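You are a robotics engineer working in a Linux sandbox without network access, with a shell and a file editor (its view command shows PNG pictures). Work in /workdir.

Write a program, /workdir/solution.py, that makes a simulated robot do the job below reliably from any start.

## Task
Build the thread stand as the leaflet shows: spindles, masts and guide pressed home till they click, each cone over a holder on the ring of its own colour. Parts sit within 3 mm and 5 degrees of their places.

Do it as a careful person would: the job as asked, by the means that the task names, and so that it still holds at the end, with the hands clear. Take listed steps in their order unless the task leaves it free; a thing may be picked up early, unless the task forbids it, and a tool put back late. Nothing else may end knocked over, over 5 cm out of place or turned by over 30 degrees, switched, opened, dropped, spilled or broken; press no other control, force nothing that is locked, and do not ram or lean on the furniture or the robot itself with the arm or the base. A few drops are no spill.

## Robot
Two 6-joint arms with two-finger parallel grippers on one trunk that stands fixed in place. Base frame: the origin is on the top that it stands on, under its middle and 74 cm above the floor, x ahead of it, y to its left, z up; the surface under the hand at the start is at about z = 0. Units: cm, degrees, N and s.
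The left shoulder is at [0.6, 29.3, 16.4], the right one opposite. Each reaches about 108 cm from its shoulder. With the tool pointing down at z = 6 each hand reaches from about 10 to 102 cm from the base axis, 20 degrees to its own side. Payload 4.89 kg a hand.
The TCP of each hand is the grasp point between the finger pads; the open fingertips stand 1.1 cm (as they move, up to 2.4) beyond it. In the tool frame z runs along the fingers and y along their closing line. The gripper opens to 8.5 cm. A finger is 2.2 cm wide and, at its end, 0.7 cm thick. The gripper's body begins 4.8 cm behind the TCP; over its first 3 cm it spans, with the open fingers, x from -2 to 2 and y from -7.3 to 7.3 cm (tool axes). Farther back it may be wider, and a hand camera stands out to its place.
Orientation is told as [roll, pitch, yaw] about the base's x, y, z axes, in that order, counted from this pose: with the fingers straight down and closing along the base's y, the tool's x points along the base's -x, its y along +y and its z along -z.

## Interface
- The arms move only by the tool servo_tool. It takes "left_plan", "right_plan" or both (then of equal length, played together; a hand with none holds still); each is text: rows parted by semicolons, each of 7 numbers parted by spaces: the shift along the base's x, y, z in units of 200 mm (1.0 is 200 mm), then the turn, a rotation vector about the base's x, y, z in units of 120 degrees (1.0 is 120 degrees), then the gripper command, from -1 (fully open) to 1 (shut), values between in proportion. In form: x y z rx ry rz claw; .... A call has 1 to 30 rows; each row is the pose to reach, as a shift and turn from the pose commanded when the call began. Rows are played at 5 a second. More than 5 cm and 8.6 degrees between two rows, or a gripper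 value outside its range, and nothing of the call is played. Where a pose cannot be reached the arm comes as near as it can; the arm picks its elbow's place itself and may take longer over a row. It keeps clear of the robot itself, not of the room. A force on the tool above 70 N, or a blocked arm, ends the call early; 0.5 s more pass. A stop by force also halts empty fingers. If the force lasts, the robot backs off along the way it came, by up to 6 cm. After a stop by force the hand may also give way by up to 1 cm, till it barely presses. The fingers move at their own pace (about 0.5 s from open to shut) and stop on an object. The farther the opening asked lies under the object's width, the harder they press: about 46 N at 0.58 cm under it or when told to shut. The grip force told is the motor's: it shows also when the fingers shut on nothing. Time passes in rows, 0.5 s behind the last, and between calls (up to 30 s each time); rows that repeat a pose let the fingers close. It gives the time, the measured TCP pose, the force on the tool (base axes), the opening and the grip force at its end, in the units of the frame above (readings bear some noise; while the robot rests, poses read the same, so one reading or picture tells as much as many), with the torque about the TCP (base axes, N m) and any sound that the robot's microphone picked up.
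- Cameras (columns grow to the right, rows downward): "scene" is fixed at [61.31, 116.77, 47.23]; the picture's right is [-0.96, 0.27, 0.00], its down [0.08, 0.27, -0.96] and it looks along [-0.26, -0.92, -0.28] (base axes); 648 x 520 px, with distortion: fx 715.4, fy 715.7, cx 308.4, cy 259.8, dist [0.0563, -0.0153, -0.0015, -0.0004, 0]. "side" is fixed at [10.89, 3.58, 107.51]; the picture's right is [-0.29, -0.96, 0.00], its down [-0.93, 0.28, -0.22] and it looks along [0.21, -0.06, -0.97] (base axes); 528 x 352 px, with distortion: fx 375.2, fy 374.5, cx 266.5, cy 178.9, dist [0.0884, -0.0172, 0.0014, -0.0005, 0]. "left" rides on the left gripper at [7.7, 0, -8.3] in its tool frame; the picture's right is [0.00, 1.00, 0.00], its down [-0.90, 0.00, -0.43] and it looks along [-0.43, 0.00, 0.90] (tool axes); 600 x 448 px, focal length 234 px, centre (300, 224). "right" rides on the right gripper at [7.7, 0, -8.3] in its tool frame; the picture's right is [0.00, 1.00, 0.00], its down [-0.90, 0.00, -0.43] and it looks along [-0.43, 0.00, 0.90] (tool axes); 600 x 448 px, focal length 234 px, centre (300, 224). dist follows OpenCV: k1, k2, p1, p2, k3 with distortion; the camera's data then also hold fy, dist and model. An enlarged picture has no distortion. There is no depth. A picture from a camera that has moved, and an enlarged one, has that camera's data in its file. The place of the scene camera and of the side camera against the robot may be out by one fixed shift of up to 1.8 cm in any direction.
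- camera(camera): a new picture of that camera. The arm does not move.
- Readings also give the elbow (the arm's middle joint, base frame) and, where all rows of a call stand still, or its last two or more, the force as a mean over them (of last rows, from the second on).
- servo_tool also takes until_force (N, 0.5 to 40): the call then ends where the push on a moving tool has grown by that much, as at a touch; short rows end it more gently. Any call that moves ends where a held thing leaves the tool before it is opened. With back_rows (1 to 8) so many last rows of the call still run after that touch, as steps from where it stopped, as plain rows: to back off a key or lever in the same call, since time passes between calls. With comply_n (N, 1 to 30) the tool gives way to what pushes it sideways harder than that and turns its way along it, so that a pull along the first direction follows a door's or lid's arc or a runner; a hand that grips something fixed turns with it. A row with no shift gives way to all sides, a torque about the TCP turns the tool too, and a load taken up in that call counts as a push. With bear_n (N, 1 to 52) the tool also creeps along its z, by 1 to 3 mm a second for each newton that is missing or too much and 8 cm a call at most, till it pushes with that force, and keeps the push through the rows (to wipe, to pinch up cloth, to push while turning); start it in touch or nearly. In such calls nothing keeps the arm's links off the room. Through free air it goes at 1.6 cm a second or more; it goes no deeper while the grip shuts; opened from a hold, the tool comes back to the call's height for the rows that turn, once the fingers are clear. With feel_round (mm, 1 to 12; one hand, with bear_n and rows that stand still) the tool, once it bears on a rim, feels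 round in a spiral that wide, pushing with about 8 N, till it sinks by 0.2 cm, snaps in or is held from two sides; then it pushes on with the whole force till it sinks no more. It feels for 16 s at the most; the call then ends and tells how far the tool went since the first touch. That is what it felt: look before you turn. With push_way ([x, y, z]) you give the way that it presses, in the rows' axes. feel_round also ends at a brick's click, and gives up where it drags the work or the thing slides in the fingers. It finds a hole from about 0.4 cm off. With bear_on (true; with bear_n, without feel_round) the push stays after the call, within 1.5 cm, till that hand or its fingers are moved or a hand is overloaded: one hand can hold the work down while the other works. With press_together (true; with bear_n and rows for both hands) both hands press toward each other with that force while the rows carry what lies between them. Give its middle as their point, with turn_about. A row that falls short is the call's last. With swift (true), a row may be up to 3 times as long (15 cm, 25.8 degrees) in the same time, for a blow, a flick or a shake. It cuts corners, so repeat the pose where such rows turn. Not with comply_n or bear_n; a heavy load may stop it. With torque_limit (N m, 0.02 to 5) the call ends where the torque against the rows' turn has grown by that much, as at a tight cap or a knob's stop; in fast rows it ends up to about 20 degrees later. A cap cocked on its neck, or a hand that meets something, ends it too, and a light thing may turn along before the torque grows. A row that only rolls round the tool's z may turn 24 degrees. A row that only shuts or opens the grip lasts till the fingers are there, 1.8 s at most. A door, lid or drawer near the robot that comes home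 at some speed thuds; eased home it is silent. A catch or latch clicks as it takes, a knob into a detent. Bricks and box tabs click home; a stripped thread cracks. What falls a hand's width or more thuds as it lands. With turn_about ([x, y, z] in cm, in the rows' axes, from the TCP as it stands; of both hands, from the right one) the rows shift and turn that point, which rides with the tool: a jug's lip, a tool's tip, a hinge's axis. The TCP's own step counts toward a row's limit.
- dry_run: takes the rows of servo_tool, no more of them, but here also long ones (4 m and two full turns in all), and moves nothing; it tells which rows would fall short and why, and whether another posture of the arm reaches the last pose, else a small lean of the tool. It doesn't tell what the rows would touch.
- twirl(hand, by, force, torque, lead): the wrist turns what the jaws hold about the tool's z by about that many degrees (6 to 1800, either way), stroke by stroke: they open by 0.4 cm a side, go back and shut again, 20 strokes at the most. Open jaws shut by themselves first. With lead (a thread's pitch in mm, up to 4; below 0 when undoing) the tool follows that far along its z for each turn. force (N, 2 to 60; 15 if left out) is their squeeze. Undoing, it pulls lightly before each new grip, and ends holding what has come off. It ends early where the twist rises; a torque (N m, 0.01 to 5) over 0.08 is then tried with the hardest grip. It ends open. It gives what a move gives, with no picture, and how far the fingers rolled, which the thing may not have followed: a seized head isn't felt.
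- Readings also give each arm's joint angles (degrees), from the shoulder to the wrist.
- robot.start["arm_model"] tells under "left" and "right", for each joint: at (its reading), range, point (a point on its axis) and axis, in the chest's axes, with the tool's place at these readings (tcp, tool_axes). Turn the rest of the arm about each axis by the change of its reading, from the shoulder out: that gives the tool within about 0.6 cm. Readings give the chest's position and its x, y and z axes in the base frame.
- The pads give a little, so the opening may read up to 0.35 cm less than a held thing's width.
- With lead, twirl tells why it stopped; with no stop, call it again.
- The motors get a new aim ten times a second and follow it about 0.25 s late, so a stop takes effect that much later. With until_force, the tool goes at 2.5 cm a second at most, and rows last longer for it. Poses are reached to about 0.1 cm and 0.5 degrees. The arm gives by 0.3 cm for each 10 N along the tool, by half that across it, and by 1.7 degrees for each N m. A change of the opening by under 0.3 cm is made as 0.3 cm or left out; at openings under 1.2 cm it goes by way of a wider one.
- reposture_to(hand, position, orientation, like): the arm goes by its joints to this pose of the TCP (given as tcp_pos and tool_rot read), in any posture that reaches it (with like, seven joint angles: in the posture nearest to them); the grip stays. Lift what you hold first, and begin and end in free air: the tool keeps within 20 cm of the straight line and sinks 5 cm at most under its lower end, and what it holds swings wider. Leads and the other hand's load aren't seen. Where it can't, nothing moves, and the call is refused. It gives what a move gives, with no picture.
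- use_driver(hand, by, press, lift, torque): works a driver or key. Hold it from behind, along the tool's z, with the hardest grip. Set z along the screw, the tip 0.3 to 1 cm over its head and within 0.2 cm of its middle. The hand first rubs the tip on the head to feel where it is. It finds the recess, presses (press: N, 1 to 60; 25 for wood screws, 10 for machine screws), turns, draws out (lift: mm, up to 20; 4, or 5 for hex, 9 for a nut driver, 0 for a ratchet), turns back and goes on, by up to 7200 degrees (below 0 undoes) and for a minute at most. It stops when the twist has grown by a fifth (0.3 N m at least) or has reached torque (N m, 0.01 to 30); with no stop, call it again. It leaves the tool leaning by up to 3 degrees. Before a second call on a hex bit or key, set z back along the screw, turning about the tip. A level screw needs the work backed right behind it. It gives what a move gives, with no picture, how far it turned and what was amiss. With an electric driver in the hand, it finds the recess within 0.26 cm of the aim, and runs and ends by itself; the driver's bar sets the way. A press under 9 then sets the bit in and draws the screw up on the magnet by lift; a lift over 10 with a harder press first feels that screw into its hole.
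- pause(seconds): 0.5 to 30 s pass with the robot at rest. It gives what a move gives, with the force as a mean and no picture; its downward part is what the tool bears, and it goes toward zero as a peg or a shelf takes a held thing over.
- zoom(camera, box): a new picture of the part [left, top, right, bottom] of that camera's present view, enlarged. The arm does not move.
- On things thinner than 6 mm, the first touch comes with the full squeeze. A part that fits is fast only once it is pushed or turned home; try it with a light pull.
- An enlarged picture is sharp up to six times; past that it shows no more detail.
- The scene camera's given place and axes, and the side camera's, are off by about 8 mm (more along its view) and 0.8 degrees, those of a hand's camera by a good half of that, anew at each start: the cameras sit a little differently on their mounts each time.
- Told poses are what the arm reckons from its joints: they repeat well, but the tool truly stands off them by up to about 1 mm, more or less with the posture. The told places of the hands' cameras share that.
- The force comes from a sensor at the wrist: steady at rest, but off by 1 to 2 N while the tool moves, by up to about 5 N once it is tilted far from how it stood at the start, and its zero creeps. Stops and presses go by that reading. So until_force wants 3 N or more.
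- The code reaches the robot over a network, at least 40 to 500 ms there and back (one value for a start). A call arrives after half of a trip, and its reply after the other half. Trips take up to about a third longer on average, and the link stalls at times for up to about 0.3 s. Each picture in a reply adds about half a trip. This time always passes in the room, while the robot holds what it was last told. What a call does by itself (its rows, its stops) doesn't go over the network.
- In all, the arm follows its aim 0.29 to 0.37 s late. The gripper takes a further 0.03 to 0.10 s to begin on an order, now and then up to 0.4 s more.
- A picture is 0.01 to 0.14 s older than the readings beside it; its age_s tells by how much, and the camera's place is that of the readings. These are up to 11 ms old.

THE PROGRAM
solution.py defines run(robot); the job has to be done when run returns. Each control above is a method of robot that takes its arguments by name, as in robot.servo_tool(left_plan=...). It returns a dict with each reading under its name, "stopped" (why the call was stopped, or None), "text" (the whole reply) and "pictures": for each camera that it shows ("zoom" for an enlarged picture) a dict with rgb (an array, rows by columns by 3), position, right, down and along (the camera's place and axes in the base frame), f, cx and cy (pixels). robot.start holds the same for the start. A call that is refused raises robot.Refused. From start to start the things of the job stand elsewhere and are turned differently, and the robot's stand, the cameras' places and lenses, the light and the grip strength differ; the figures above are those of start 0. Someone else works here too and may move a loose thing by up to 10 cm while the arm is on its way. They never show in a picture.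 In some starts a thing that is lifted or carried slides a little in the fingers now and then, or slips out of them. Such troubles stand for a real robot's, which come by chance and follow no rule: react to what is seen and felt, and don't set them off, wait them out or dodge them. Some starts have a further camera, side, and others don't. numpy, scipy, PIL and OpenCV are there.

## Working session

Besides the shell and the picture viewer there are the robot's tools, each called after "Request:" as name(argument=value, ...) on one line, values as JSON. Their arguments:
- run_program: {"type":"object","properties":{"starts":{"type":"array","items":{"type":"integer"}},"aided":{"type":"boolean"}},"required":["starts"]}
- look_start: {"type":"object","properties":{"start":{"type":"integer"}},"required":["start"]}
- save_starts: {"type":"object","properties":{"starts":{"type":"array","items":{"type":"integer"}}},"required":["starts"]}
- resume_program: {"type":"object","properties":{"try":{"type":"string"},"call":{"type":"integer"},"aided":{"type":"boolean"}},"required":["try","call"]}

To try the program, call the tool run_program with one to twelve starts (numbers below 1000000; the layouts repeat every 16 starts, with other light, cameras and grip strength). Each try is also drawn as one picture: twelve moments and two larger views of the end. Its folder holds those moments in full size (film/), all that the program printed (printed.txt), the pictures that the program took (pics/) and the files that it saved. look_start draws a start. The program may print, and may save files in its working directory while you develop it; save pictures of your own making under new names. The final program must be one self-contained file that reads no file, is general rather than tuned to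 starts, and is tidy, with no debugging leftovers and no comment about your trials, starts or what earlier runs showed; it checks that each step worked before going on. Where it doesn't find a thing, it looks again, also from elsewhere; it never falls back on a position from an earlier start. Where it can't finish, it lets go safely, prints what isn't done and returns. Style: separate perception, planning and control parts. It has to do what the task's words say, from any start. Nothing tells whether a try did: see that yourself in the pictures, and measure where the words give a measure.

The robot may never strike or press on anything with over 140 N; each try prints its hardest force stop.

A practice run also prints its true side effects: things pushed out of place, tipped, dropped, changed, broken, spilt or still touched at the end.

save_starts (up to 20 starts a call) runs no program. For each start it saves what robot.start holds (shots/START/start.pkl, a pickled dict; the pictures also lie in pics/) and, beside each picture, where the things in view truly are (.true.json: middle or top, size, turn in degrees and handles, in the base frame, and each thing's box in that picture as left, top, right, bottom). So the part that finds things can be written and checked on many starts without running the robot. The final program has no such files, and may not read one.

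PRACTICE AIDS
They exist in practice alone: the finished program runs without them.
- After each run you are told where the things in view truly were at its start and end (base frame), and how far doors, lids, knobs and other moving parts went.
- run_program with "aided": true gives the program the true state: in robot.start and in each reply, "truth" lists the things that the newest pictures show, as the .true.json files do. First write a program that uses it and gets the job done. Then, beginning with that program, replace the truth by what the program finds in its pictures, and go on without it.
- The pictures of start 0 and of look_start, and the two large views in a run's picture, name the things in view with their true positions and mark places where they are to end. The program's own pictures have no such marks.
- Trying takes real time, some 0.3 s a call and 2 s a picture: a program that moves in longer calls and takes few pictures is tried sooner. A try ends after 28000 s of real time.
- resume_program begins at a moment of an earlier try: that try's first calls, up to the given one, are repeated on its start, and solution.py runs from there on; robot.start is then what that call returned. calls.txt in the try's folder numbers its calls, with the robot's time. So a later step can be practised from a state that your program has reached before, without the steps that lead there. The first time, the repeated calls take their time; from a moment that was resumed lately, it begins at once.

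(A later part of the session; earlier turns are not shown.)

```bash
cd /workdir && cat src/a_head.py src/b_models.py
```

```text
"""Builds the thread stand in the leaflet's order.

Spindles, cone holders, thick mast, cones, thin mast, guide. Each part is found
with the hand cameras by fitting an edge model, taken by the arm that reaches it
best, measured again in the fingers, set on its seat and checked there.

Lengths are in cm, angles in degrees, forces in N. A pose is a 4 x 4 matrix. A
part's own frame has its origin under its foot and z along its axis. A set of
balls is an array with rows (x, y, z, radius).
"""
from collections import Counter
from copy import copy
from dataclasses import dataclass, replace
from itertools import chain, islice, product

import cv2
import numpy as np
from numpy.linalg import det, inv, norm
from scipy.spatial.distance import cdist
from scipy.spatial.transform import Rotation


# =============================================================================
# Geometry
# =============================================================================

AHEAD, LEFT, UP = np.eye(3)
TOOL_DOWN = np.diag([-1.0, 1.0, -1.0])
NO_BALLS = np.zeros((0, 4))


def unit(vectors):
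    return vectors / np.maximum(norm(vectors, axis=-1, keepdims=True), 1e-9)


def turn(axis, degrees=1.0):
    """Rotation matrix for the rotation vector axis * degrees."""
    return cv2.Rodrigues(np.radians(degrees) * np.asarray(axis, float))[0]


def turn_vector(axes):
    return Rotation.from_matrix(axes).as_rotvec(degrees=True)


def angle_between(a, b):
    return np.degrees(np.arccos(np.clip(a @ b, -1.0, 1.0)))


def make_pose(position=(0, 0, 0), axes=np.eye(3)):
    pose = np.eye(4)
    pose[:3, :3], pose[:3, 3] = axes, position
    return pose


def place(pose, points):
    return np.asarray(points) @ pose[:3, :3].T + pose[:3, 3]


def place_balls(pose, balls):
    return np.column_stack([place(pose, balls[:, :3]), balls[:, 3]])


def shifted(pose, shift):
    return make_pose(pose[:3, 3] + shift, pose[:3, :3])


def twisted(pose, twist, pivot):
    """The pose turned about a point by twist[3:] and shifted by twist[:3]."""
    axes = turn(twist[3:])
    return make_pose(pivot + twist[:3] - axes @ pivot, axes) @ pose


def twist_between(start, end, pivot):
    change = end @ inv(start)
    return np.concatenate([place(change, pivot) - pivot, turn_vector(change[:3, :3])])


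def levelled(pose):
    """The pose set flat on the bench."""
    return make_pose(pose[:3, 3] * (1, 1, 0), turn(UP, np.degrees(np.arctan2(pose[1, 0], pose[0, 0]))))


def spun_like(pose, other, is_round):
    """The pose of a round or square thing, spun about its axis to look the same and be nearest to another."""
    axes = inv(pose) @ other
    spin = np.degrees(np.arctan2(axes[1, 0] - axes[0, 1], axes[0, 0] + axes[1, 1]))
    return pose @ make_pose(axes=turn(UP, spin if is_round else 90 * round(spin / 90)))


def is_near(pose, other, shift, degrees):
    twist = twist_between(pose, other, pose[:3, 3])
    return norm(twist[:3]) < shift and norm(twist[3:]) < degrees


def ball_chain(start, end, radius, count):
    points = start + np.outer(np.arange(count) / (count - 1), np.subtract(end, start))
    return np.column_stack([points, np.full(count, radius)])


def gap(balls, others):
    """Least free space between two sets of balls."""
    if not len(balls) or not len(others):
        return np.inf
    return (cdist(balls[:, :3], others[:, :3]) - balls[:, 3:] - others[:, 3]).min()


# =============================================================================
# What the things look like
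# =============================================================================

HIDDEN, OUTLINE, CREASE = range(3)   # a rim shows never, in the outline, or whenever in view
COLOUR_HUES = {"red": (335, 374), "yellow": (30, 62), "green": (75, 165), "blue": (205, 255)}


def circle(radius, z, centre=(0, 0), count=40):
    angles = np.arange(count) * 2 * np.pi / count
    return np.column_stack([centre[0] + radius * np.cos(angles),
                            centre[1] + radius * np.sin(angles), np.full(count, z)])


def square(half, z, rounding):
    corner = circle(rounding, z, (half - rounding, half - rounding), 12)[:4]
    return np.vstack([corner @ turn(UP, 90 * k).T for k in range(4)])


class Shape:
    """Edge model of a rigid thing, made of convex solids and of lines on their end faces.

    An edge sample holds a point, its tangent and the normals of the two faces that
    meet there. Its shade is 1 if the inner side is the darker one, 0 if either may be.
    """

    def __init__(self):
        self.samples = np.zeros((0, 4, 3))
        self.crease = np.zeros(0, bool)
        self.shade = np.zeros(0)
        self.solids = []
        self.corners = np.zeros((0, 3))

    def _add(self, samples, crease, shade):
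        self.samples = np.concatenate([self.samples, samples])
        self.crease = np.concatenate([self.crease, np.broadcast_to(crease, len(samples))])
        self.shade = np.concatenate([self.shade, np.broadcast_to(shade, len(samples))])

    def _add_rim(self, loop, walls, cap, crease, shade, spacing):
        sides = np.roll(loop, -1, axis=0) - loop
        ends = np.cumsum(norm(sides, axis=1))
        along = np.arange(spacing / 2, ends[-1], spacing)
        index = np.searchsorted(ends, along)
        tangents = unit(sides[index])
        points = loop[index] + sides[index] - tangents * (ends[index] - along)[:, None]
        caps = np.broadcast_to(cap, points.shape)
        self._add(np.stack([points, tangents, walls[index], caps], axis=1), crease, shade)

    def solid(self, low, high, rims=(OUTLINE, OUTLINE), shade=0, spacing=0.25):
        """Adds the convex solid between two loops."""
        walls = unit(np.cross(np.roll(low, -1, axis=0) - low, high - low))
        axis = unit(high.mean(axis=0) - low.mean(axis=0))
        for loop, cap, rim in ((low, -axis, rims[0]), (high, axis, rims[1])):
            if rim != HIDDEN:
                self._add_rim(loop, walls, cap, rim == CREASE, shade, spacing)
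        count = round(norm(high[0] - low[0]) / spacing)
        for k in range(count):
            points = low + (high - low) * (k + 0.5) / count
            self._add(np.stack([points, unit(high - low), walls, np.roll(walls, 1, axis=0)], axis=1),
                      False, shade)
        self.solids.append((np.vstack([walls, axis, -axis]),
                            np.append((walls * low).sum(axis=1), [axis @ high[0], -axis @ low[0]])))
        self.corners = np.vstack([self.corners, low, high])
        return self

    def line(self, loop, shade=1, spacing=0.25, face=UP):
        """Adds a closed line on an end face: a printed ring or the mouth of a hole."""
        self._add_rim(loop, np.broadcast_to(face, loop.shape), face, True, shade * face[2], spacing)
        return self

    def join(self, other, pose, with_edges=True):
        """Adds another shape that stands at this pose."""
        if with_edges:
            samples = other.samples @ pose[:3, :3].T
            samples[:, 0] += pose[:3, 3]
            self._add(samples, other.crease, other.shade)
        for normals, offsets in other.solids:
            normals = normals @ pose[:3, :3].T
            self.solids.append((normals, offsets + normals @ pose[:3, 3]))
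        self.corners = np.vstack([self.corners, place(pose, other.corners)])
        return self

    def edges(self, eye):
        """Points, tangents, outward directions and shades of the edges that an eye sees."""
        facing = np.einsum("nfk,nk->nf", self.samples[:, 2:], eye - self.samples[:, 0]) > 0
        index = np.flatnonzero(np.where(self.crease, facing.any(axis=1), facing[:, 0] != facing[:, 1]))
        for normals, offsets in self.solids:
            start = self.samples[index, 0] + 0.01 * self.samples[index, 2:].sum(axis=1)
            slope = (eye - start) @ normals.T + 1e-12
            crossing = (offsets - start @ normals.T) / slope
            enters = np.where(slope < 0, crossing, 0).max(axis=1, initial=0)
            leaves = np.where(slope > 0, crossing, 1).min(axis=1, initial=1)
            index = index[enters >= leaves]
        points, tangents, walls, caps = self.samples[index].transpose(1, 0, 2)
        outward = np.where(facing[index].all(axis=1)[:, None], caps, walls + caps)
        flat = (walls == caps).all(axis=1)
        outward[flat] = np.cross(tangents[flat], caps[flat])
        return points, tangents, outward, self.shade[index]


RING_CENTRES = np.array([[4.8, 4.8, 0], [-4.8, 4.8, 0], [-4.8, -4.8, 0], [4.8, -4.8, 0]])
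PLATE_HALF, PLATE_TOP, MAT_TOP = 8.6, 1.4, 0.8
SOCKET_BALLS = np.array([(x, y, 1.5, 1.2) for x, y, _ in RING_CENTRES] + [(0, 0, 2.3, 1.8)])


def base_shape():
    shape = Shape()
    for centre in RING_CENTRES:
        shape.line(circle(3.19, PLATE_TOP, centre), spacing=0.35)
        shape.solid(circle(1.0, PLATE_TOP, centre, 20), circle(1.0, 2.5, centre, 20), spacing=0.5)
    shape.solid(square(1.32, PLATE_TOP, 0.3), square(1.32, 3.5, 0.3), (HIDDEN, HIDDEN), spacing=9)
    shape.line(square(0.93, 3.6, 0.02), spacing=0.5)
    shape.corners = np.vstack([shape.corners, square(PLATE_HALF, 0, 2.0)])
    return shape


def spindle_shape():
    return (Shape()
            .solid(circle(0.3, 0), circle(0.4, 0.12), spacing=0.08)
            .solid(circle(0.4, 0.12), circle(0.4, 6.6), (HIDDEN, HIDDEN))
            .solid(circle(0.402, 6.6), circle(0.402, 7.0), (CREASE, CREASE), 1, 0.07)
            .solid(circle(0.4, 7.0), circle(0.4, 8.05), (HIDDEN, HIDDEN), spacing=0.15)
            .solid(circle(0.4, 8.05), circle(0.31, 8.2), (HIDDEN, CREASE), spacing=0.09))


def holder_shape():
    return (Shape().solid(circle(1.8, 0), circle(1.3, 3.6), shade=1, spacing=0.15)
            .line(circle(1.3, 3.6), shade=0, spacing=0.4)
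            .line(circle(0.46, 3.6), shade=0, spacing=0.08)
            .line(circle(0.6, 0), shade=0, spacing=0.1, face=-UP))


def thick_mast_shape():
    return (Shape()
            .solid(square(0.7, 0, 0.05), square(0.8, 0.12, 0.1), spacing=0.1)
            .solid(square(0.8, 0.12, 0.1), square(0.8, 10.0, 0.1), (HIDDEN, HIDDEN), spacing=0.3)
            .solid(square(1.075, 10.0, 0.17), square(1.075, 12.4, 0.17), shade=1, spacing=0.12)
            .line(square(0.75, 12.4, 0.02), spacing=0.25))


def thin_mast_shape():
    return (Shape()
            .solid(square(0.5, 0, 0.05), square(0.6, 0.12, 0.1), spacing=0.1)
            .solid(square(0.6, 0.12, 0.1), square(0.6, 9.8, 0.1), (HIDDEN, HIDDEN), spacing=0.3)
            .solid(square(0.8, 9.8, 0.2), square(0.8, 10.4, 0.2), (CREASE, CREASE), spacing=0.1)
            .solid(square(0.4, 10.4, 0.08), square(0.4, 11.6, 0.08), (HIDDEN, HIDDEN), spacing=0.15)
            .solid(square(0.4, 11.6, 0.08), square(0.3, 11.8, 0.05), spacing=0.12))


def cone_shape():
    return (Shape()
            .solid(circle(2.8, 0), circle(2.8, 0.25))
            .solid(circle(2.7, 0.65), circle(1.9, 8.86))
            .solid(circle(1.9, 8.86), circle(1.3, 9.0), (HIDDEN, HIDDEN), spacing=9)
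            .solid(circle(1.25, 9.0), circle(1.07, 10.2), (CREASE, OUTLINE), spacing=0.15)
            .line(circle(0.83, 10.2), spacing=0.15))


def guide_shape():
    shape = (Shape()
             .solid(square(1.2, 0, 0.3), square(1.2, 2.92, 0.3), spacing=0.15)
             .solid(square(1.2, 2.92, 0.3), square(1.02, 3.14, 0.2), (HIDDEN, OUTLINE), spacing=0.15)
             .line(square(0.55, 0, 0.02), spacing=0.08, face=-UP))
    for centre in RING_CENTRES:
        shape.solid(circle(0.58, 1.02, centre, 16), circle(0.58, 1.24, centre, 16), (HIDDEN, CREASE),
                    spacing=0.15)
        shape.line(circle(0.58, 1.02, centre, 16), shade=0, spacing=0.15, face=-UP)
        shape.line(circle(0.245, 1.24, centre, 16), shade=0, spacing=0.2)
        spoke = make_pose(1.12 * UP, np.column_stack([np.cross(UP, unit(centre)), UP, unit(centre)]))
        shape.solid(place(spoke, circle(0.13, 1.7, count=12)), place(spoke, circle(0.13, 6.2, count=12)),
                    (HIDDEN, HIDDEN), spacing=0.6)
    return shape


def with_cup(shape, rim, height):
    return shape.solid(rim, rim + height * UP, (OUTLINE, CREASE), spacing=0.3)


def axis_balls(*heights_and_radii):
    return np.array([(0, 0, z, radius) for z, radius in heights_and_radii], float)


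def stances(tilts, spins=(0,)):
    """Orientations with each (tilt, number of directions) and each spin about the own axis."""
    return [turn(UP, 360 * k / count) @ turn(LEFT, tilt) @ turn(UP, spin)
            for tilt, count in tilts for k in range(count) for spin in spins]


@dataclass(frozen=True, eq=False)
class Cue:
    """A blob or a bar by which a thing catches the eye, and how the thing may rest if it is there."""
    height: float          # of its middle, on the thing's axis
    stances: list
    slack: float           # how far off its middle may be seen
    radius: float = 0.0    # half its width
    surround: float = 0.0  # how far from its middle the background begins
    tone: tuple = None     # weights on log red, green and blue that make a blob bright
    in_cup: Shape = None   # the thing's look together with the cup that it stands in
    floor: float = 0.5     # loose parts rest on the bench or on a thin mat
    proof: float = 0.6     # the edge support with which a single view shows the thing to be there


@dataclass(frozen=True)
class Grip:
    """A place at which the fingers can hold a part."""
    height: float       # on the part's axis, down to which the fingertips reach
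    width: float
    play: float = 2.0   # by how much the fingers open wider to pass the part

    @property
    def gape(self):
        return self.width + self.play


@dataclass(frozen=True, eq=False)
class Kind:
    name: str
    shape: Shape
    balls: np.ndarray
    at_first: Cue        # how it stands before it is touched
    astray: tuple = ()   # cues for all the ways in which it may come to rest
    grips: tuple = ()    # the best first
    mouth: float = 0.0   # height of its foot when it first can meet its seat
    home: float = 0.0    # height of its foot when it sits
    is_round: bool = False
    clicks: bool = False

    @property
    def length(self):
        return self.shape.corners[:, 2].max()

    @property
    def middle(self):
        return self.length / 2 * UP


DARK, WHITE, WOODEN = (-0.33, -0.33, -0.33), (-0.3, 0, 1.2), (1, 0, -1)
UPRIGHT = [(0, 1), (4, 8), (8, 14), (12, 20)]
LYING = [(89, 120), (78, 72), (99, 72)]
SQUARE_SPINS = range(0, 90, 18)
NARROW = 0.8


def base_kind():
    plate = [(x, y, 0, 1.0) for x, y in product(np.linspace(-7.7, 7.7, 13), repeat=2)]
    return Kind("base", base_shape(), np.vstack([plate, SOCKET_BALLS]),
                Cue(PLATE_TOP, stances([(0, 1)], range(0, 90, 3)), 5.0, floor=0.0))


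def spindle_kind():
    in_cup = Cue(0.8, stances(UPRIGHT + [(16, 26)]), 0.5, 0.8, 2.2, WOODEN,
                 with_cup(spindle_shape(), circle(1.0, 0), 1.0), MAT_TOP)
    fallen = Cue(4.1, stances(LYING + [(66, 40), (112, 40)]), 1.3, 0.4, 3.0)
    return Kind("spindle", spindle_shape(), ball_chain(0.4 * UP, 7.8 * UP, 0.55, 12), in_cup, (fallen, in_cup),
                (Grip(4.8, 0.8), *(Grip(height, 0.8, NARROW) for height in (4.8, 6.2, 3.2, 1.6, 0.0))),
                mouth=2.6, home=1.4, is_round=True, clicks=True)


def holder_kind():
    upright = Cue(1.8, stances([(0, 1), (10, 6), (20, 12)]), 1.6, 1.3, 3.2, DARK)
    toppled = stances([(55, 18), (80, 24), (98, 36), (115, 24), (165, 8), (180, 1)])
    return Kind("cone holder", holder_shape(), axis_balls((1.0, 2.0), (2.6, 1.6)),
                upright, (replace(upright, stances=upright.stances + toppled),),
                (Grip(1.3, 3.2), Grip(1.3, 3.2, NARROW)), mouth=9.6, home=2.6, is_round=True)


def thick_mast_kind():
    in_cup = Cue(0.8, stances(UPRIGHT, SQUARE_SPINS), 1.1, 1.2, 2.8, WOODEN,
                 with_cup(thick_mast_shape(), square(1.35, 0, 0.3), 1.5), MAT_TOP)
    fallen = Cue(6.2, stances(LYING), 1.8, 0.9, 3.0)
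    on_end = Cue(11.2, stances([(0, 1), (7, 8), (14, 16), (22, 20), (31, 24)], SQUARE_SPINS), 1.2, 0.9, 2.6, DARK)
    return Kind("thick mast", thick_mast_shape(),
                np.vstack([ball_chain(0.9 * UP, 9 * UP, 1.15, 7), axis_balls((11.2, 1.7))]),
                in_cup, (fallen, on_end, in_cup),
                (Grip(9.1, 2.2), Grip(10.2, 2.2, NARROW), *(Grip(height, 1.6, NARROW) for height in (5.5, 3.0, 0.0))),
                mouth=3.6, home=1.4, clicks=True)


def cone_kind():
    upright = Cue(4.4, stances([(0, 1), (6, 6), (12, 12), (18, 18)]), 1.8)
    toppled = stances([(32, 24), (48, 30), (66, 36), (84, 40), (95, 60), (106, 40), (125, 30)])
    return Kind("cone", cone_shape(), axis_balls((1.3, 3.0), (3.5, 2.6), (5.7, 2.4), (7.8, 2.2), (9.2, 1.4)),
                upright, (replace(upright, stances=upright.stances + toppled),),
                (Grip(5.3, 4.4, 2.2), Grip(6.8, 4.1, NARROW), Grip(2.0, 5.0)), mouth=9.6, home=1.4, is_round=True)


def thin_mast_kind():
    in_cup = Cue(0.8, stances(UPRIGHT, SQUARE_SPINS), 1.0, 1.2, 2.8, WOODEN,
                 with_cup(thin_mast_shape(), square(1.15, 0, 0.3), 1.5), MAT_TOP)
    fallen = Cue(5.9, stances(LYING), 1.8, 0.68, 3.0)
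    on_end = Cue(10.1, stances([(0, 1), (7, 8), (14, 16), (22, 20), (31, 24)], SQUARE_SPINS), 1.2, 0.5, 1.6, WHITE)
    return Kind("thin mast", thin_mast_shape(),
                np.vstack([ball_chain(0.7 * UP, 11.1 * UP, 0.9, 10), axis_balls((10.1, 1.15))]),
                in_cup, (fallen, on_end, in_cup),
                (Grip(7.8, 1.6), Grip(9.4, 1.6, NARROW), *(Grip(height, 1.2, NARROW) for height in (5.0, 2.8, 0.0))),
                mouth=13.8, home=11.4, clicks=True)


def guide_kind():
    spokes = [ball_chain(0.4 * centre + 1.1 * UP, centre + 1.1 * UP, 0.65, 5) for centre in RING_CENTRES]
    upright = Cue(2.4, stances([(0, 1), (14, 8)], range(0, 90, 4)), 1.2, 0.9, 2.8, WHITE, proof=0.47)
    anyhow = replace(upright, height=1.6, slack=2.2,
                     stances=stances([(0, 1), (16, 8), (34, 14), (164, 8), (180, 1)], range(0, 90, 5)))
    on_cones = replace(anyhow, floor=9.5)
    return Kind("guide", guide_shape(), np.vstack([axis_balls((1.6, 1.9)), *spokes]), upright, (anyhow, on_cones),
                (Grip(1.4, 2.4),), mouth=23.2, home=21.8, clicks=True)


BASE, SPINDLE, HOLDER, CONE, GUIDE = base_kind(), spindle_kind(), holder_kind(), cone_kind(), guide_kind()
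THICK_MAST, THIN_MAST = thick_mast_kind(), thin_mast_kind()
LEAFLET_ORDER = (SPINDLE, HOLDER, THICK_MAST, CONE, THIN_MAST, GUIDE)
SEARCH_ORDER = (SPINDLE, CONE, THICK_MAST, THIN_MAST, HOLDER, GUIDE)
ON_RINGS = (SPINDLE, HOLDER, CONE)


def seat_cue(kind):
    """How a part stands that has fallen into or over a seat of its kind."""
    poses = stances(UPRIGHT + [(17, 24), (23, 30)]) if kind.is_round else stances(UPRIGHT[:2], range(0, 90, 6))
    return Cue(0.0, poses, 0.6, floor=kind.home)


@dataclass(eq=False)
class Part:
    """A thing and where it is."""
    kind: Kind
    pose: np.ndarray
    colour: str = None
    in_cup: Shape = None

    @property
    def middle(self):
        return place(self.pose, self.kind.middle)

    @property
    def tilt(self):
        return angle_between(self.pose[:3, 2], UP)

    @property
    def lies(self):
        return 55 < self.tilt < 135

    @property
    def balls(self):
        return place_balls(self.pose, self.kind.balls)

    @property
    def corners(self):
        return place(self.pose, self.kind.shape.corners)
```

```bash
cd /workdir && cat src/c_perception.py
```

```text
# =============================================================================
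# Perception
# =============================================================================

BEYOND_DOUBT, VERIFIED, CONFIRMED, LIKELY, TRACED = 0.7, 0.5, 0.45, 0.4, 0.3   # levels of edge support
ARM_SCATTER = np.array([0.02, 0.02, 0.02, 0.06, 0.06, 0.06])   # of a told camera pose
MOUNT_SCATTER = np.array([0.5, 0.5, 0.7, 0.5, 0.5, 0.5])       # of a camera on its mount
RESTING = np.array([1.0, 1.0, 0.4, 8.0, 8.0, 8.0])             # doubt about a loose part
FLAT = np.array([1.0, 1.0, 0.05, 0.1, 0.1, 5.0])               # doubt about the base
SIDE_VIEW_SCATTER = np.array([0.2, 0.2, 0.2, 0.2, 0.2, 0.2])   # of one hand's camera against the other's
MIDDLE_BOX = [150, 76, 450, 300]   # the part of a picture round what a hand looks at
MAP_STEP = 0.2
MAP_POINTS = np.stack(np.meshgrid(np.arange(-8, 66, MAP_STEP), np.arange(-72, 66, MAP_STEP), [2.0],
                                  indexing="ij"), axis=-1)[:, :, 0]


class View:
    """A picture of a hand camera, with the camera's pose corrected for its mount."""

    def __init__(self, picture, mount, blockers=NO_BALLS):
        self.rgb = np.ascontiguousarray(picture["rgb"], np.uint8)
        self.size = np.array(self.rgb.shape[1::-1])
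        axes = np.column_stack([picture["right"], picture["down"], picture["along"]])
        self.told = make_pose(picture["position"], Rotation.from_matrix(axes).as_matrix())
        self.pose = self.told @ mount
        self.focal = picture["f"]
        self.centre = np.array([picture["cx"], picture["cy"]]) - 0.5
        self.blockers = blockers
        self._gradients = {}

    @property
    def eye(self):
        return self.pose[:3, 3]

    def depth(self, points):
        return np.maximum((points - self.eye) @ self.pose[:3, 2], 1e-3)

    def project(self, points):
        across = (points - self.eye) @ self.pose[:3, :2]
        return self.centre + self.focal * across / self.depth(points)[..., None]

    def frames(self, points):
        pixels = self.project(points)
        return ((pixels > 2) & (pixels < self.size - 3)).all(axis=-1)

    def sees(self, points):
        """Which points lie in the picture and behind none of the blocking balls."""
        rays = points - self.eye
        balls = self.blockers[:, :3] - self.eye
        along = unit(rays) @ balls.T
        nearest = np.clip(along, 3.0, norm(rays, axis=1)[:, None])
        miss = (balls ** 2).sum(axis=1) - 2 * nearest * along + nearest ** 2
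        return self.frames(points) & (miss > self.blockers[:, 3] ** 2).all(axis=1)

    def at_height(self, point, z):
        """The point at height z that lies on the same line of sight."""
        return self.eye + (point - self.eye) * (z - self.eye[2]) / (point[2] - self.eye[2])

    def box_round(self, points, margin):
        """The part of the picture, in its proportions, that holds these points and a margin."""
        pixels = np.clip(self.project(points), 0, self.size)
        low, high = pixels.min(axis=0), pixels.max(axis=0)
        needed = high - low + 2 * margin * self.focal / self.depth(points).mean()
        size = self.size * np.clip((needed / self.size).max(), 1 / 6, 1)
        corner = np.clip((low + high - size) / 2, 0, self.size - size)
        return [round(value) for value in (*corner, *(corner + size))]

    def gradients(self, step):
        """Colour gradients along columns and rows at this pixel step, and their noise."""
        if step not in self._gradients:
            image = cv2.GaussianBlur(16 * np.sqrt(self.rgb + np.float32(4)), (0, 0), 0.5 + 0.5 * step)
            du, dv = (cv2.Sobel(image, -1, k, 1 - k, scale=step / 8) for k in (1, 0))
            self._gradients[step] = du, dv, np.median(norm(du[::5, ::5], axis=2))
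        return self._gradients[step]

    def outline(self, shape, pose):
        """A shape's visible edges: points, pixels, outward normals in the picture, shades."""
        points, tangents, outward, shade = shape.edges(place(inv(pose), self.eye))
        pixels = self.project(place(pose, points))
        normals = unit(self.project(place(pose, points + 0.01 * tangents)) - pixels)[:, ::-1] * (1, -1)
        outward = self.project(place(pose, points + 0.01 * outward)) - pixels
        normals[(normals * outward).sum(axis=1) < 0] *= -1
        return place(pose, points), pixels, normals, shade


def sample(image, pixels):
    return cv2.remap(image, pixels.astype(np.float32), None, cv2.INTER_LINEAR,
                     borderMode=cv2.BORDER_REPLICATE)


def nearest_edges(view, pixels, normals, shade, step):
    """Offset (in steps) along each normal to the most likely edge, and that edge's weight."""
    offsets = np.arange(-7, 8)
    *gradients, noise = view.gradients(step)
    du, dv = (sample(g, pixels[:, None] + step * offsets[:, None] * normals[:, None]) for g in gradients)
    nu, nv = normals.T[:, :, None, None]
    across = du * nu + dv * nv
    strength = norm(across, axis=2)
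    floor = max(2.5 * noise, 0.5)
    usable = ((strength > floor) & (strength > 1.7 * norm(du * nv - dv * nu, axis=2))
              & (across.sum(axis=2) * shade[:, None] >= 0))
    before, here, after = strength[:, :-2], strength[:, 1:-1], strength[:, 2:]
    weights = (usable[:, 1:-1] & (here >= before) & (here > after)) * here / (here + 3 * floor)
    best = np.arange(len(pixels)), (weights * np.exp(-0.5 * (offsets[1:-1] / 4) ** 2)).argmax(axis=1)
    bend = np.minimum(before[best] - 2 * here[best] + after[best], -1e-6)
    peak = np.clip(0.5 * (before[best] - after[best]) / bend, -0.5, 0.5)
    return offsets[1:-1][best[1]] + peak, weights[best]


def evidence(shape, pose, view, pivot, reach):
    """What one view says about a twist of the pose: normal equations and edge support.

    Edges are sought up to `reach` from where the pose puts them. The support is the share
    of the edges in view that the picture shows in their place, allowing for the arm's scatter.
    It is a geometric mean over their directions, so that long straight lines are not enough.
    """
    points, pixels, normals, shade = view.outline(shape, pose)
    seen = view.sees(points)
    if seen.sum() < 12:
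        return np.zeros((6, 6)), np.zeros(6), 0.0
    points, pixels, normals, shade = points[seen], pixels[seen], normals[seen], shade[seen]
    scale = view.focal / np.median(view.depth(points))
    step = 2 ** int(np.clip(round(np.log2(reach * scale / 6)), 0, 3))
    offsets, weights = nearest_edges(view, pixels, normals, shade, step)
    sideways = np.column_stack([view.focal * normals, -((pixels - view.centre) * normals).sum(axis=1)])
    by_shift = sideways @ view.pose[:3, :3].T / (step * view.depth(points)[:, None])
    jacobian = np.hstack([by_shift, np.radians(np.cross(points - pivot, by_shift))])
    tolerance = max(1.2, 0.02 * scale / step)
    spread = max(tolerance, np.median(abs(offsets[weights > 0]))) if weights.any() else tolerance
    weights = 0.3 * weights / (spread ** 2 + offsets ** 2)
    matrix, vector = (jacobian.T * weights) @ jacobian, (jacobian.T * weights) @ offsets
    soften = inv(np.eye(6) + matrix * ARM_SCATTER ** 2)
    scatter = jacobian @ (ARM_SCATTER ** 2 * (soften @ vector))
    shown = normals[(weights > 0) & (abs(offsets - scatter) < tolerance)]
    support = np.sqrt(abs(det(shown.T @ shown)) / max(det(normals.T @ normals), 0.05 * len(normals) ** 2))
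    return soften @ matrix, soften @ vector, support


def fit(shape, views, guess, doubt, reach=0.5, frame=None, start=None):
    """Pose of a shape that best explains the views, and its support in each of them.

    `doubt` tells how far the guess may be off along and about the axes of `frame`
    (by default the base axes, at the shape's middle).
    """
    if frame is None:
        frame = make_pose(place(guess, shape.corners.mean(axis=0)))
    pivot, axes = frame[:3, 3], np.kron(np.eye(2), frame[:3, :3])
    prior = axes @ np.diag(1 / np.square(doubt)) @ axes.T
    pose = guess if start is None else start
    for share in (1, 1, 1, 0.5, 0.5, 0.25, 0.25, 0.1, 0.1, 0.1):
        matrices, vectors, supports = zip(*(evidence(shape, pose, view, pivot, max(share * reach, 0.1))
                                            for view in views))
        pull = sum(vectors) - prior @ twist_between(guess, pose, pivot)
        pose = twisted(pose, np.linalg.solve(sum(matrices) + prior, pull), pivot)
    return pose, supports


def edge_directions(view, shrink):
    """Per pixel of the shrunk picture: edge direction (as a double angle) and brightness slope."""
    image = cv2.resize(16 * np.sqrt(view.rgb + np.float32(4)), None, fx=shrink, fy=shrink,
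                       interpolation=cv2.INTER_AREA)
    du, dv = (cv2.Sobel(image, -1, k, 1 - k, scale=1 / 8) for k in (1, 0))
    terms = np.dstack([(du * du - dv * dv).sum(axis=2), (2 * du * dv).sum(axis=2),
                       du.sum(axis=2) / 3 ** 0.5, dv.sum(axis=2) / 3 ** 0.5])
    energy = cv2.GaussianBlur((du * du + dv * dv).sum(axis=2), (0, 0), 1.2) + 12
    return cv2.GaussianBlur(terms, (0, 0), 0.8) / energy[..., None] ** np.float32([1, 1, 0.5, 0.5])


def match(shape, view, poses, slack, grain=0.12):
    """Slides each pose across the picture by up to `slack`; gives the poses, the best first."""
    scale = view.focal / view.depth(place(poses[0], shape.corners.mean(axis=0)))
    shrink = min(1.0, 1 / (max(grain, slack / 20) * scale))
    span = int(np.ceil(slack * scale * shrink))
    directions = np.pad(edge_directions(view, shrink), ((span + 1,) * 2, (span + 1,) * 2, (0, 0)))
    windows = np.lib.stride_tricks.sliding_window_view(directions, (2 * span + 1,) * 2, axis=(0, 1))
    results = []
    for pose in poses:
        points, pixels, normals, shade = view.outline(shape, pose)
        inside = view.frames(points)
        if inside.sum() < 12:
            continue
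        (nu, nv), shade = normals[inside].T, 0.6 * shade[inside]
        wanted = np.column_stack([(1 - shade) * (nu * nu - nv * nv), (1 - shade) * 2 * nu * nv,
                                  shade * nu, shade * nv]).astype(np.float32)
        columns, rows = ((pixels[inside] + 0.5) * shrink).astype(int).T
        scores = np.tensordot(wanted, windows[rows + 1, columns + 1], 2) / len(points)
        row, column = np.unravel_index(scores.argmax(), scores.shape)
        shift = view.pose[:3, :2] @ (column - span, row - span) * view.depth(points).mean()
        results.append((scores.max(), shifted(pose, shift / (shrink * view.focal))))
    return [pose for _, pose in sorted(results, key=lambda result: -result[0])]


def track(shape, views, guess, doubt, frame=None, slack=2.5):
    """Like `fit`, for a thing that may also have slid by `slack` and turned by a few times the doubt."""
    results = [fit(shape, views, guess, doubt, frame=frame)]
    if np.mean(results[0][1]) < BEYOND_DOUBT:
        centre = make_pose(place(guess, shape.corners.mean(axis=0))) if frame is None else frame
        turns = [k * angle * axis for angle, axis in zip(doubt[3:], centre[:3, :3].T)
                 for k in np.arange(-3, 3.5, 0.5)]
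        poses = [twisted(guess, np.append(np.zeros(3), vector), centre[:3, 3]) for vector in turns]
        results += [fit(shape, views, guess, doubt, 0.3, frame, start)
                    for view in views for start in match(shape, view, poses, slack)[:2]]
    return max(results, key=lambda result: np.mean(result[1]) + 0.04 * (result is results[0]))


def locate_stand(shape, front, side, guess, slack):
    """The stand's pose as the working hand sees it, and its supports; puts the side view in line with that."""
    pose, supports = track(shape, [side, front], levelled(guess), FLAT, slack=slack)
    pose = fit(shape, [front], pose, np.minimum(FLAT, SIDE_VIEW_SCATTER / 2), reach=0.2)[0]
    seen, (support,) = fit(shape, [side], pose, SIDE_VIEW_SCATTER, reach=0.3)
    side.pose = pose @ inv(seen) @ side.pose
    return pose, (support, *supports)


def resting_poses(kind, cue, view, spot):
    """Poses in which a thing rests on the cue's floor with the cue in line with this spot."""
    poses = []
    for axes in cue.stances:
        anchor = cue.height * axes[:, 2]
        height = cue.floor + anchor[2] - (kind.shape.corners @ axes[2]).min()
        poses.append(make_pose(view.at_height(spot, height) - anchor, axes))
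    return poses


def recognise(kind, cue, view, spot):
    """The best fit of this kind of thing to a spot in the view: pose and support.

    What is partly hidden or would need a prop gets less support, and a rod seen end on gets none.
    """
    shape, best = cue.in_cup or kind.shape, (None, 0.0)
    ranked = match(shape, view, resting_poses(kind, cue, view, spot), cue.slack)
    best_by_tilt = {round(pose[2, 2], 3): pose for pose in reversed(ranked)}
    for pose in ranked[1:4] + list(best_by_tilt.values()):
        middle = place(pose, kind.middle)
        rise = cue.floor - place(pose, kind.shape.corners)[:, 2].min()
        pose = shifted(pose, view.at_height(middle, middle[2] + rise) - middle)
        pose, (support,) = fit(shape, [view], pose, RESTING, reach=0.3)
        support *= min(1.0, view.sees(view.outline(shape, pose)[0]).mean() / 0.8)
        support -= 0.003 * abs((angle_between(pose[:3, 2], UP) + 45) % 90 - 45)
        end_on = kind.at_first.in_cup and angle_between(unit(view.eye - middle), pose[:3, 2]) < 12
        if support > best[1] and not end_on:
            best = pose, support
    return best


def triangulate(part, cue, first, second):
    """Pose and supports of a part that was recognised in the first view, as both views show it."""
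    shape, views, pivot = cue.in_cup or part.kind.shape, (first, second), part.middle
    guesses = [part.pose]
    other = recognise(part.kind, replace(cue, slack=cue.slack + 1.0), second, place(part.pose, cue.height * UP))[0]
    if other is not None:
        guesses.append(spun_like(other, part.pose, part.kind.is_round))
        weights = [evidence(shape, pose, view, pivot, 0.1)[0] + 1e-3 * np.eye(6) for pose, view in zip(guesses, views)]
        twist = np.linalg.solve(sum(weights), weights[1] @ twist_between(*guesses, pivot))
        guesses.append(twisted(part.pose, twist, pivot))
    return max((fit(shape, views, guess, RESTING) for guess in guesses), key=lambda result: np.mean(result[1]))


def has_colour(rgb, colour):
    """Mask of the pixels that have the colour of that thread."""
    hue, saturation, value = cv2.split(cv2.cvtColor(rgb.astype(np.float32), cv2.COLOR_RGB2HSV))
    low, high = COLOUR_HUES[colour]
    least = {"red": 0.5, "yellow": 0.7, "green": 0.25, "blue": 0.35}[colour]
    return ((hue - low) % 360 < high - low) & (saturation > least) & (value > 20)


def peaks(view, strength, least, apart):
    """Bench points in plain view at which a map has a peak, the strongest first."""
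    size = 2 * round(apart / MAP_STEP) + 1
    is_peak = (strength >= cv2.dilate(strength, np.ones((size, size)))) & (strength > least)
    points = MAP_POINTS[is_peak][np.argsort(-strength[is_peak])]
    return points[view.sees(points)]


def blurred(image, sigma):
    return cv2.GaussianBlur(image.astype(np.float32), (0, 0), sigma / MAP_STEP)


def bar_likeness(view, length, radius):
    """Map of how clearly a grey bar of this size lies there, with edges that end where it ends."""
    shrink = min(1.0, 4.5 * view.eye[2] / (view.focal * radius))
    directions = edge_directions(view, shrink)
    grid = np.indices(directions.shape[:2], np.float32)[::-1].transpose(1, 2, 0)
    pixels = (grid + 0.5) / shrink - 0.5
    tint = np.maximum(cv2.cvtColor(sample(view.rgb, pixels), cv2.COLOR_RGB2HSV)[..., 1] / np.float32(255) - 0.25, 0)
    rays = np.dstack([(pixels - view.centre) / view.focal, np.ones(tint.shape)]) @ view.pose[:3, :3].T
    points = view.eye + rays * (PLATE_TOP - view.eye[2]) / np.minimum(rays[..., 2:], -0.2)
    pixels, half = view.project(points), np.float32(shrink * view.focal * radius / view.depth(points))
    best = np.zeros_like(tint)
    for axis in circle(1, 0, count=60)[:30]:
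        along = np.float32(shrink * length * (view.project(points + axis) - pixels))
        u, v = cv2.split(unit(along))
        across = np.dstack([v * half, -u * half])
        parallel = np.maximum(directions[..., 0] * (v * v - u * u) - directions[..., 1] * 2 * u * v, 0)
        left, right = sample(parallel, grid + across), sample(parallel, grid - across)
        flanked = np.sqrt((left + 0.05) * (right + 0.05))
        within = np.mean([sample(flanked - 1.5 * tint, grid + t * along) for t in np.linspace(-0.45, 0.45, 10)], 0)
        beyond = [np.mean([sample(flanked, grid + end * t * along) for t in (0.6, 0.7, 0.8)], 0) for end in (-1, 1)]
        best = np.maximum(best, within - 0.8 * np.maximum(*beyond))
    return sample(best, np.clip((view.project(MAP_POINTS) + 0.5) * shrink - 0.5, -9, 9999))


def spots(view, kind, cue, colour=None):
    """Bench points in line with which the view may show such a thing."""
    inside = view.frames(MAP_POINTS)
    rgb = sample(view.rgb, np.clip(view.project(MAP_POINTS), -9, 9999))
    if kind is BASE:
        shares = [blurred(has_colour(rgb, name) & inside, 5.0) for name in COLOUR_HUES]
        return peaks(view, np.log(np.array(shares) + 0.002).mean(axis=0), -5.0, 6.0)
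    if kind is CONE:
        return peaks(view, blurred(has_colour(rgb, colour) & inside, 2.2), 0.2, 3.0)
    if cue.tone is None:
        return peaks(view, bar_likeness(view, kind.length, cue.radius), 0.06, 0.7 * cue.surround)
    tone = blurred(np.log(rgb + np.float32(12)) @ np.float32(cue.tone), 0.55 * cue.radius)
    shifts = np.round(circle(cue.surround / MAP_STEP, 0, count=12)[:, :2]).astype(int)
    around = np.sort([np.roll(tone, shift, axis=(0, 1)) for shift in shifts], axis=0)
    return peaks(view, tone - around[7:11].mean(axis=0), 0.1, 0.7 * cue.surround)


def colour_at(view, points):
    """The thread colour that most of these points show, if any."""
    points = points[view.sees(points)]
    if not len(points):
        return None
    rgb = sample(view.rgb, view.project(points)[None])
    hue, saturation, _ = cv2.split(cv2.cvtColor(rgb.astype(np.float32), cv2.COLOR_RGB2HSV))
    shares = {name: (((hue - low) % 360 < high - low) & (saturation > 0.2)).mean()
              for name, (low, high) in COLOUR_HUES.items()}
    best = max(shares, key=shares.get)
    return best if shares[best] > 0.3 else None


def ring_colours(view, base_pose):
    return [colour_at(view, place(base_pose, circle(2.2, PLATE_TOP, centre))) for centre in RING_CENTRES]


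def calibrate(views, base_pose):
    """The camera's offset on its mount and the base's pose, from views of the bare base."""
    prior = np.diag(1 / np.square(np.concatenate([FLAT, MOUNT_SCATTER])))
    sightings = [inv(view.pose) @ fit(BASE.shape, [view], base_pose, RESTING, reach=1.2)[0] for view in views]
    flat = levelled(base_pose)
    pivot = flat[:3, 3]
    weights = [evidence(BASE.shape, view.pose @ seen, view, pivot, 0.1) for view, seen in zip(views, sightings)]
    state = np.zeros(12)
    for _ in range(4):
        base_pose, mount = twisted(flat, state[:6], pivot), make_pose(state[6:9], turn(state[9:]))
        matrix, vector = prior, -prior @ state
        for view, seen, (weight, _, support) in zip(views, sightings, weights):
            if support > 0.5:
                axes = view.told[:3, :3]
                by_mount = np.kron(np.eye(2), axes)
                by_mount[:3, 3:] = np.radians(np.cross(axes.T, pivot - view.eye).T)
                jacobian = np.hstack([np.eye(6), -by_mount])
                misfit = twist_between(base_pose, view.told @ mount @ seen, pivot)
                matrix, vector = matrix + jacobian.T @ weight @ jacobian, vector + jacobian.T @ weight @ misfit
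        state += np.linalg.solve(matrix, vector)
    return mount, base_pose, sum(support > 0.5 for _, _, support in weights)
```

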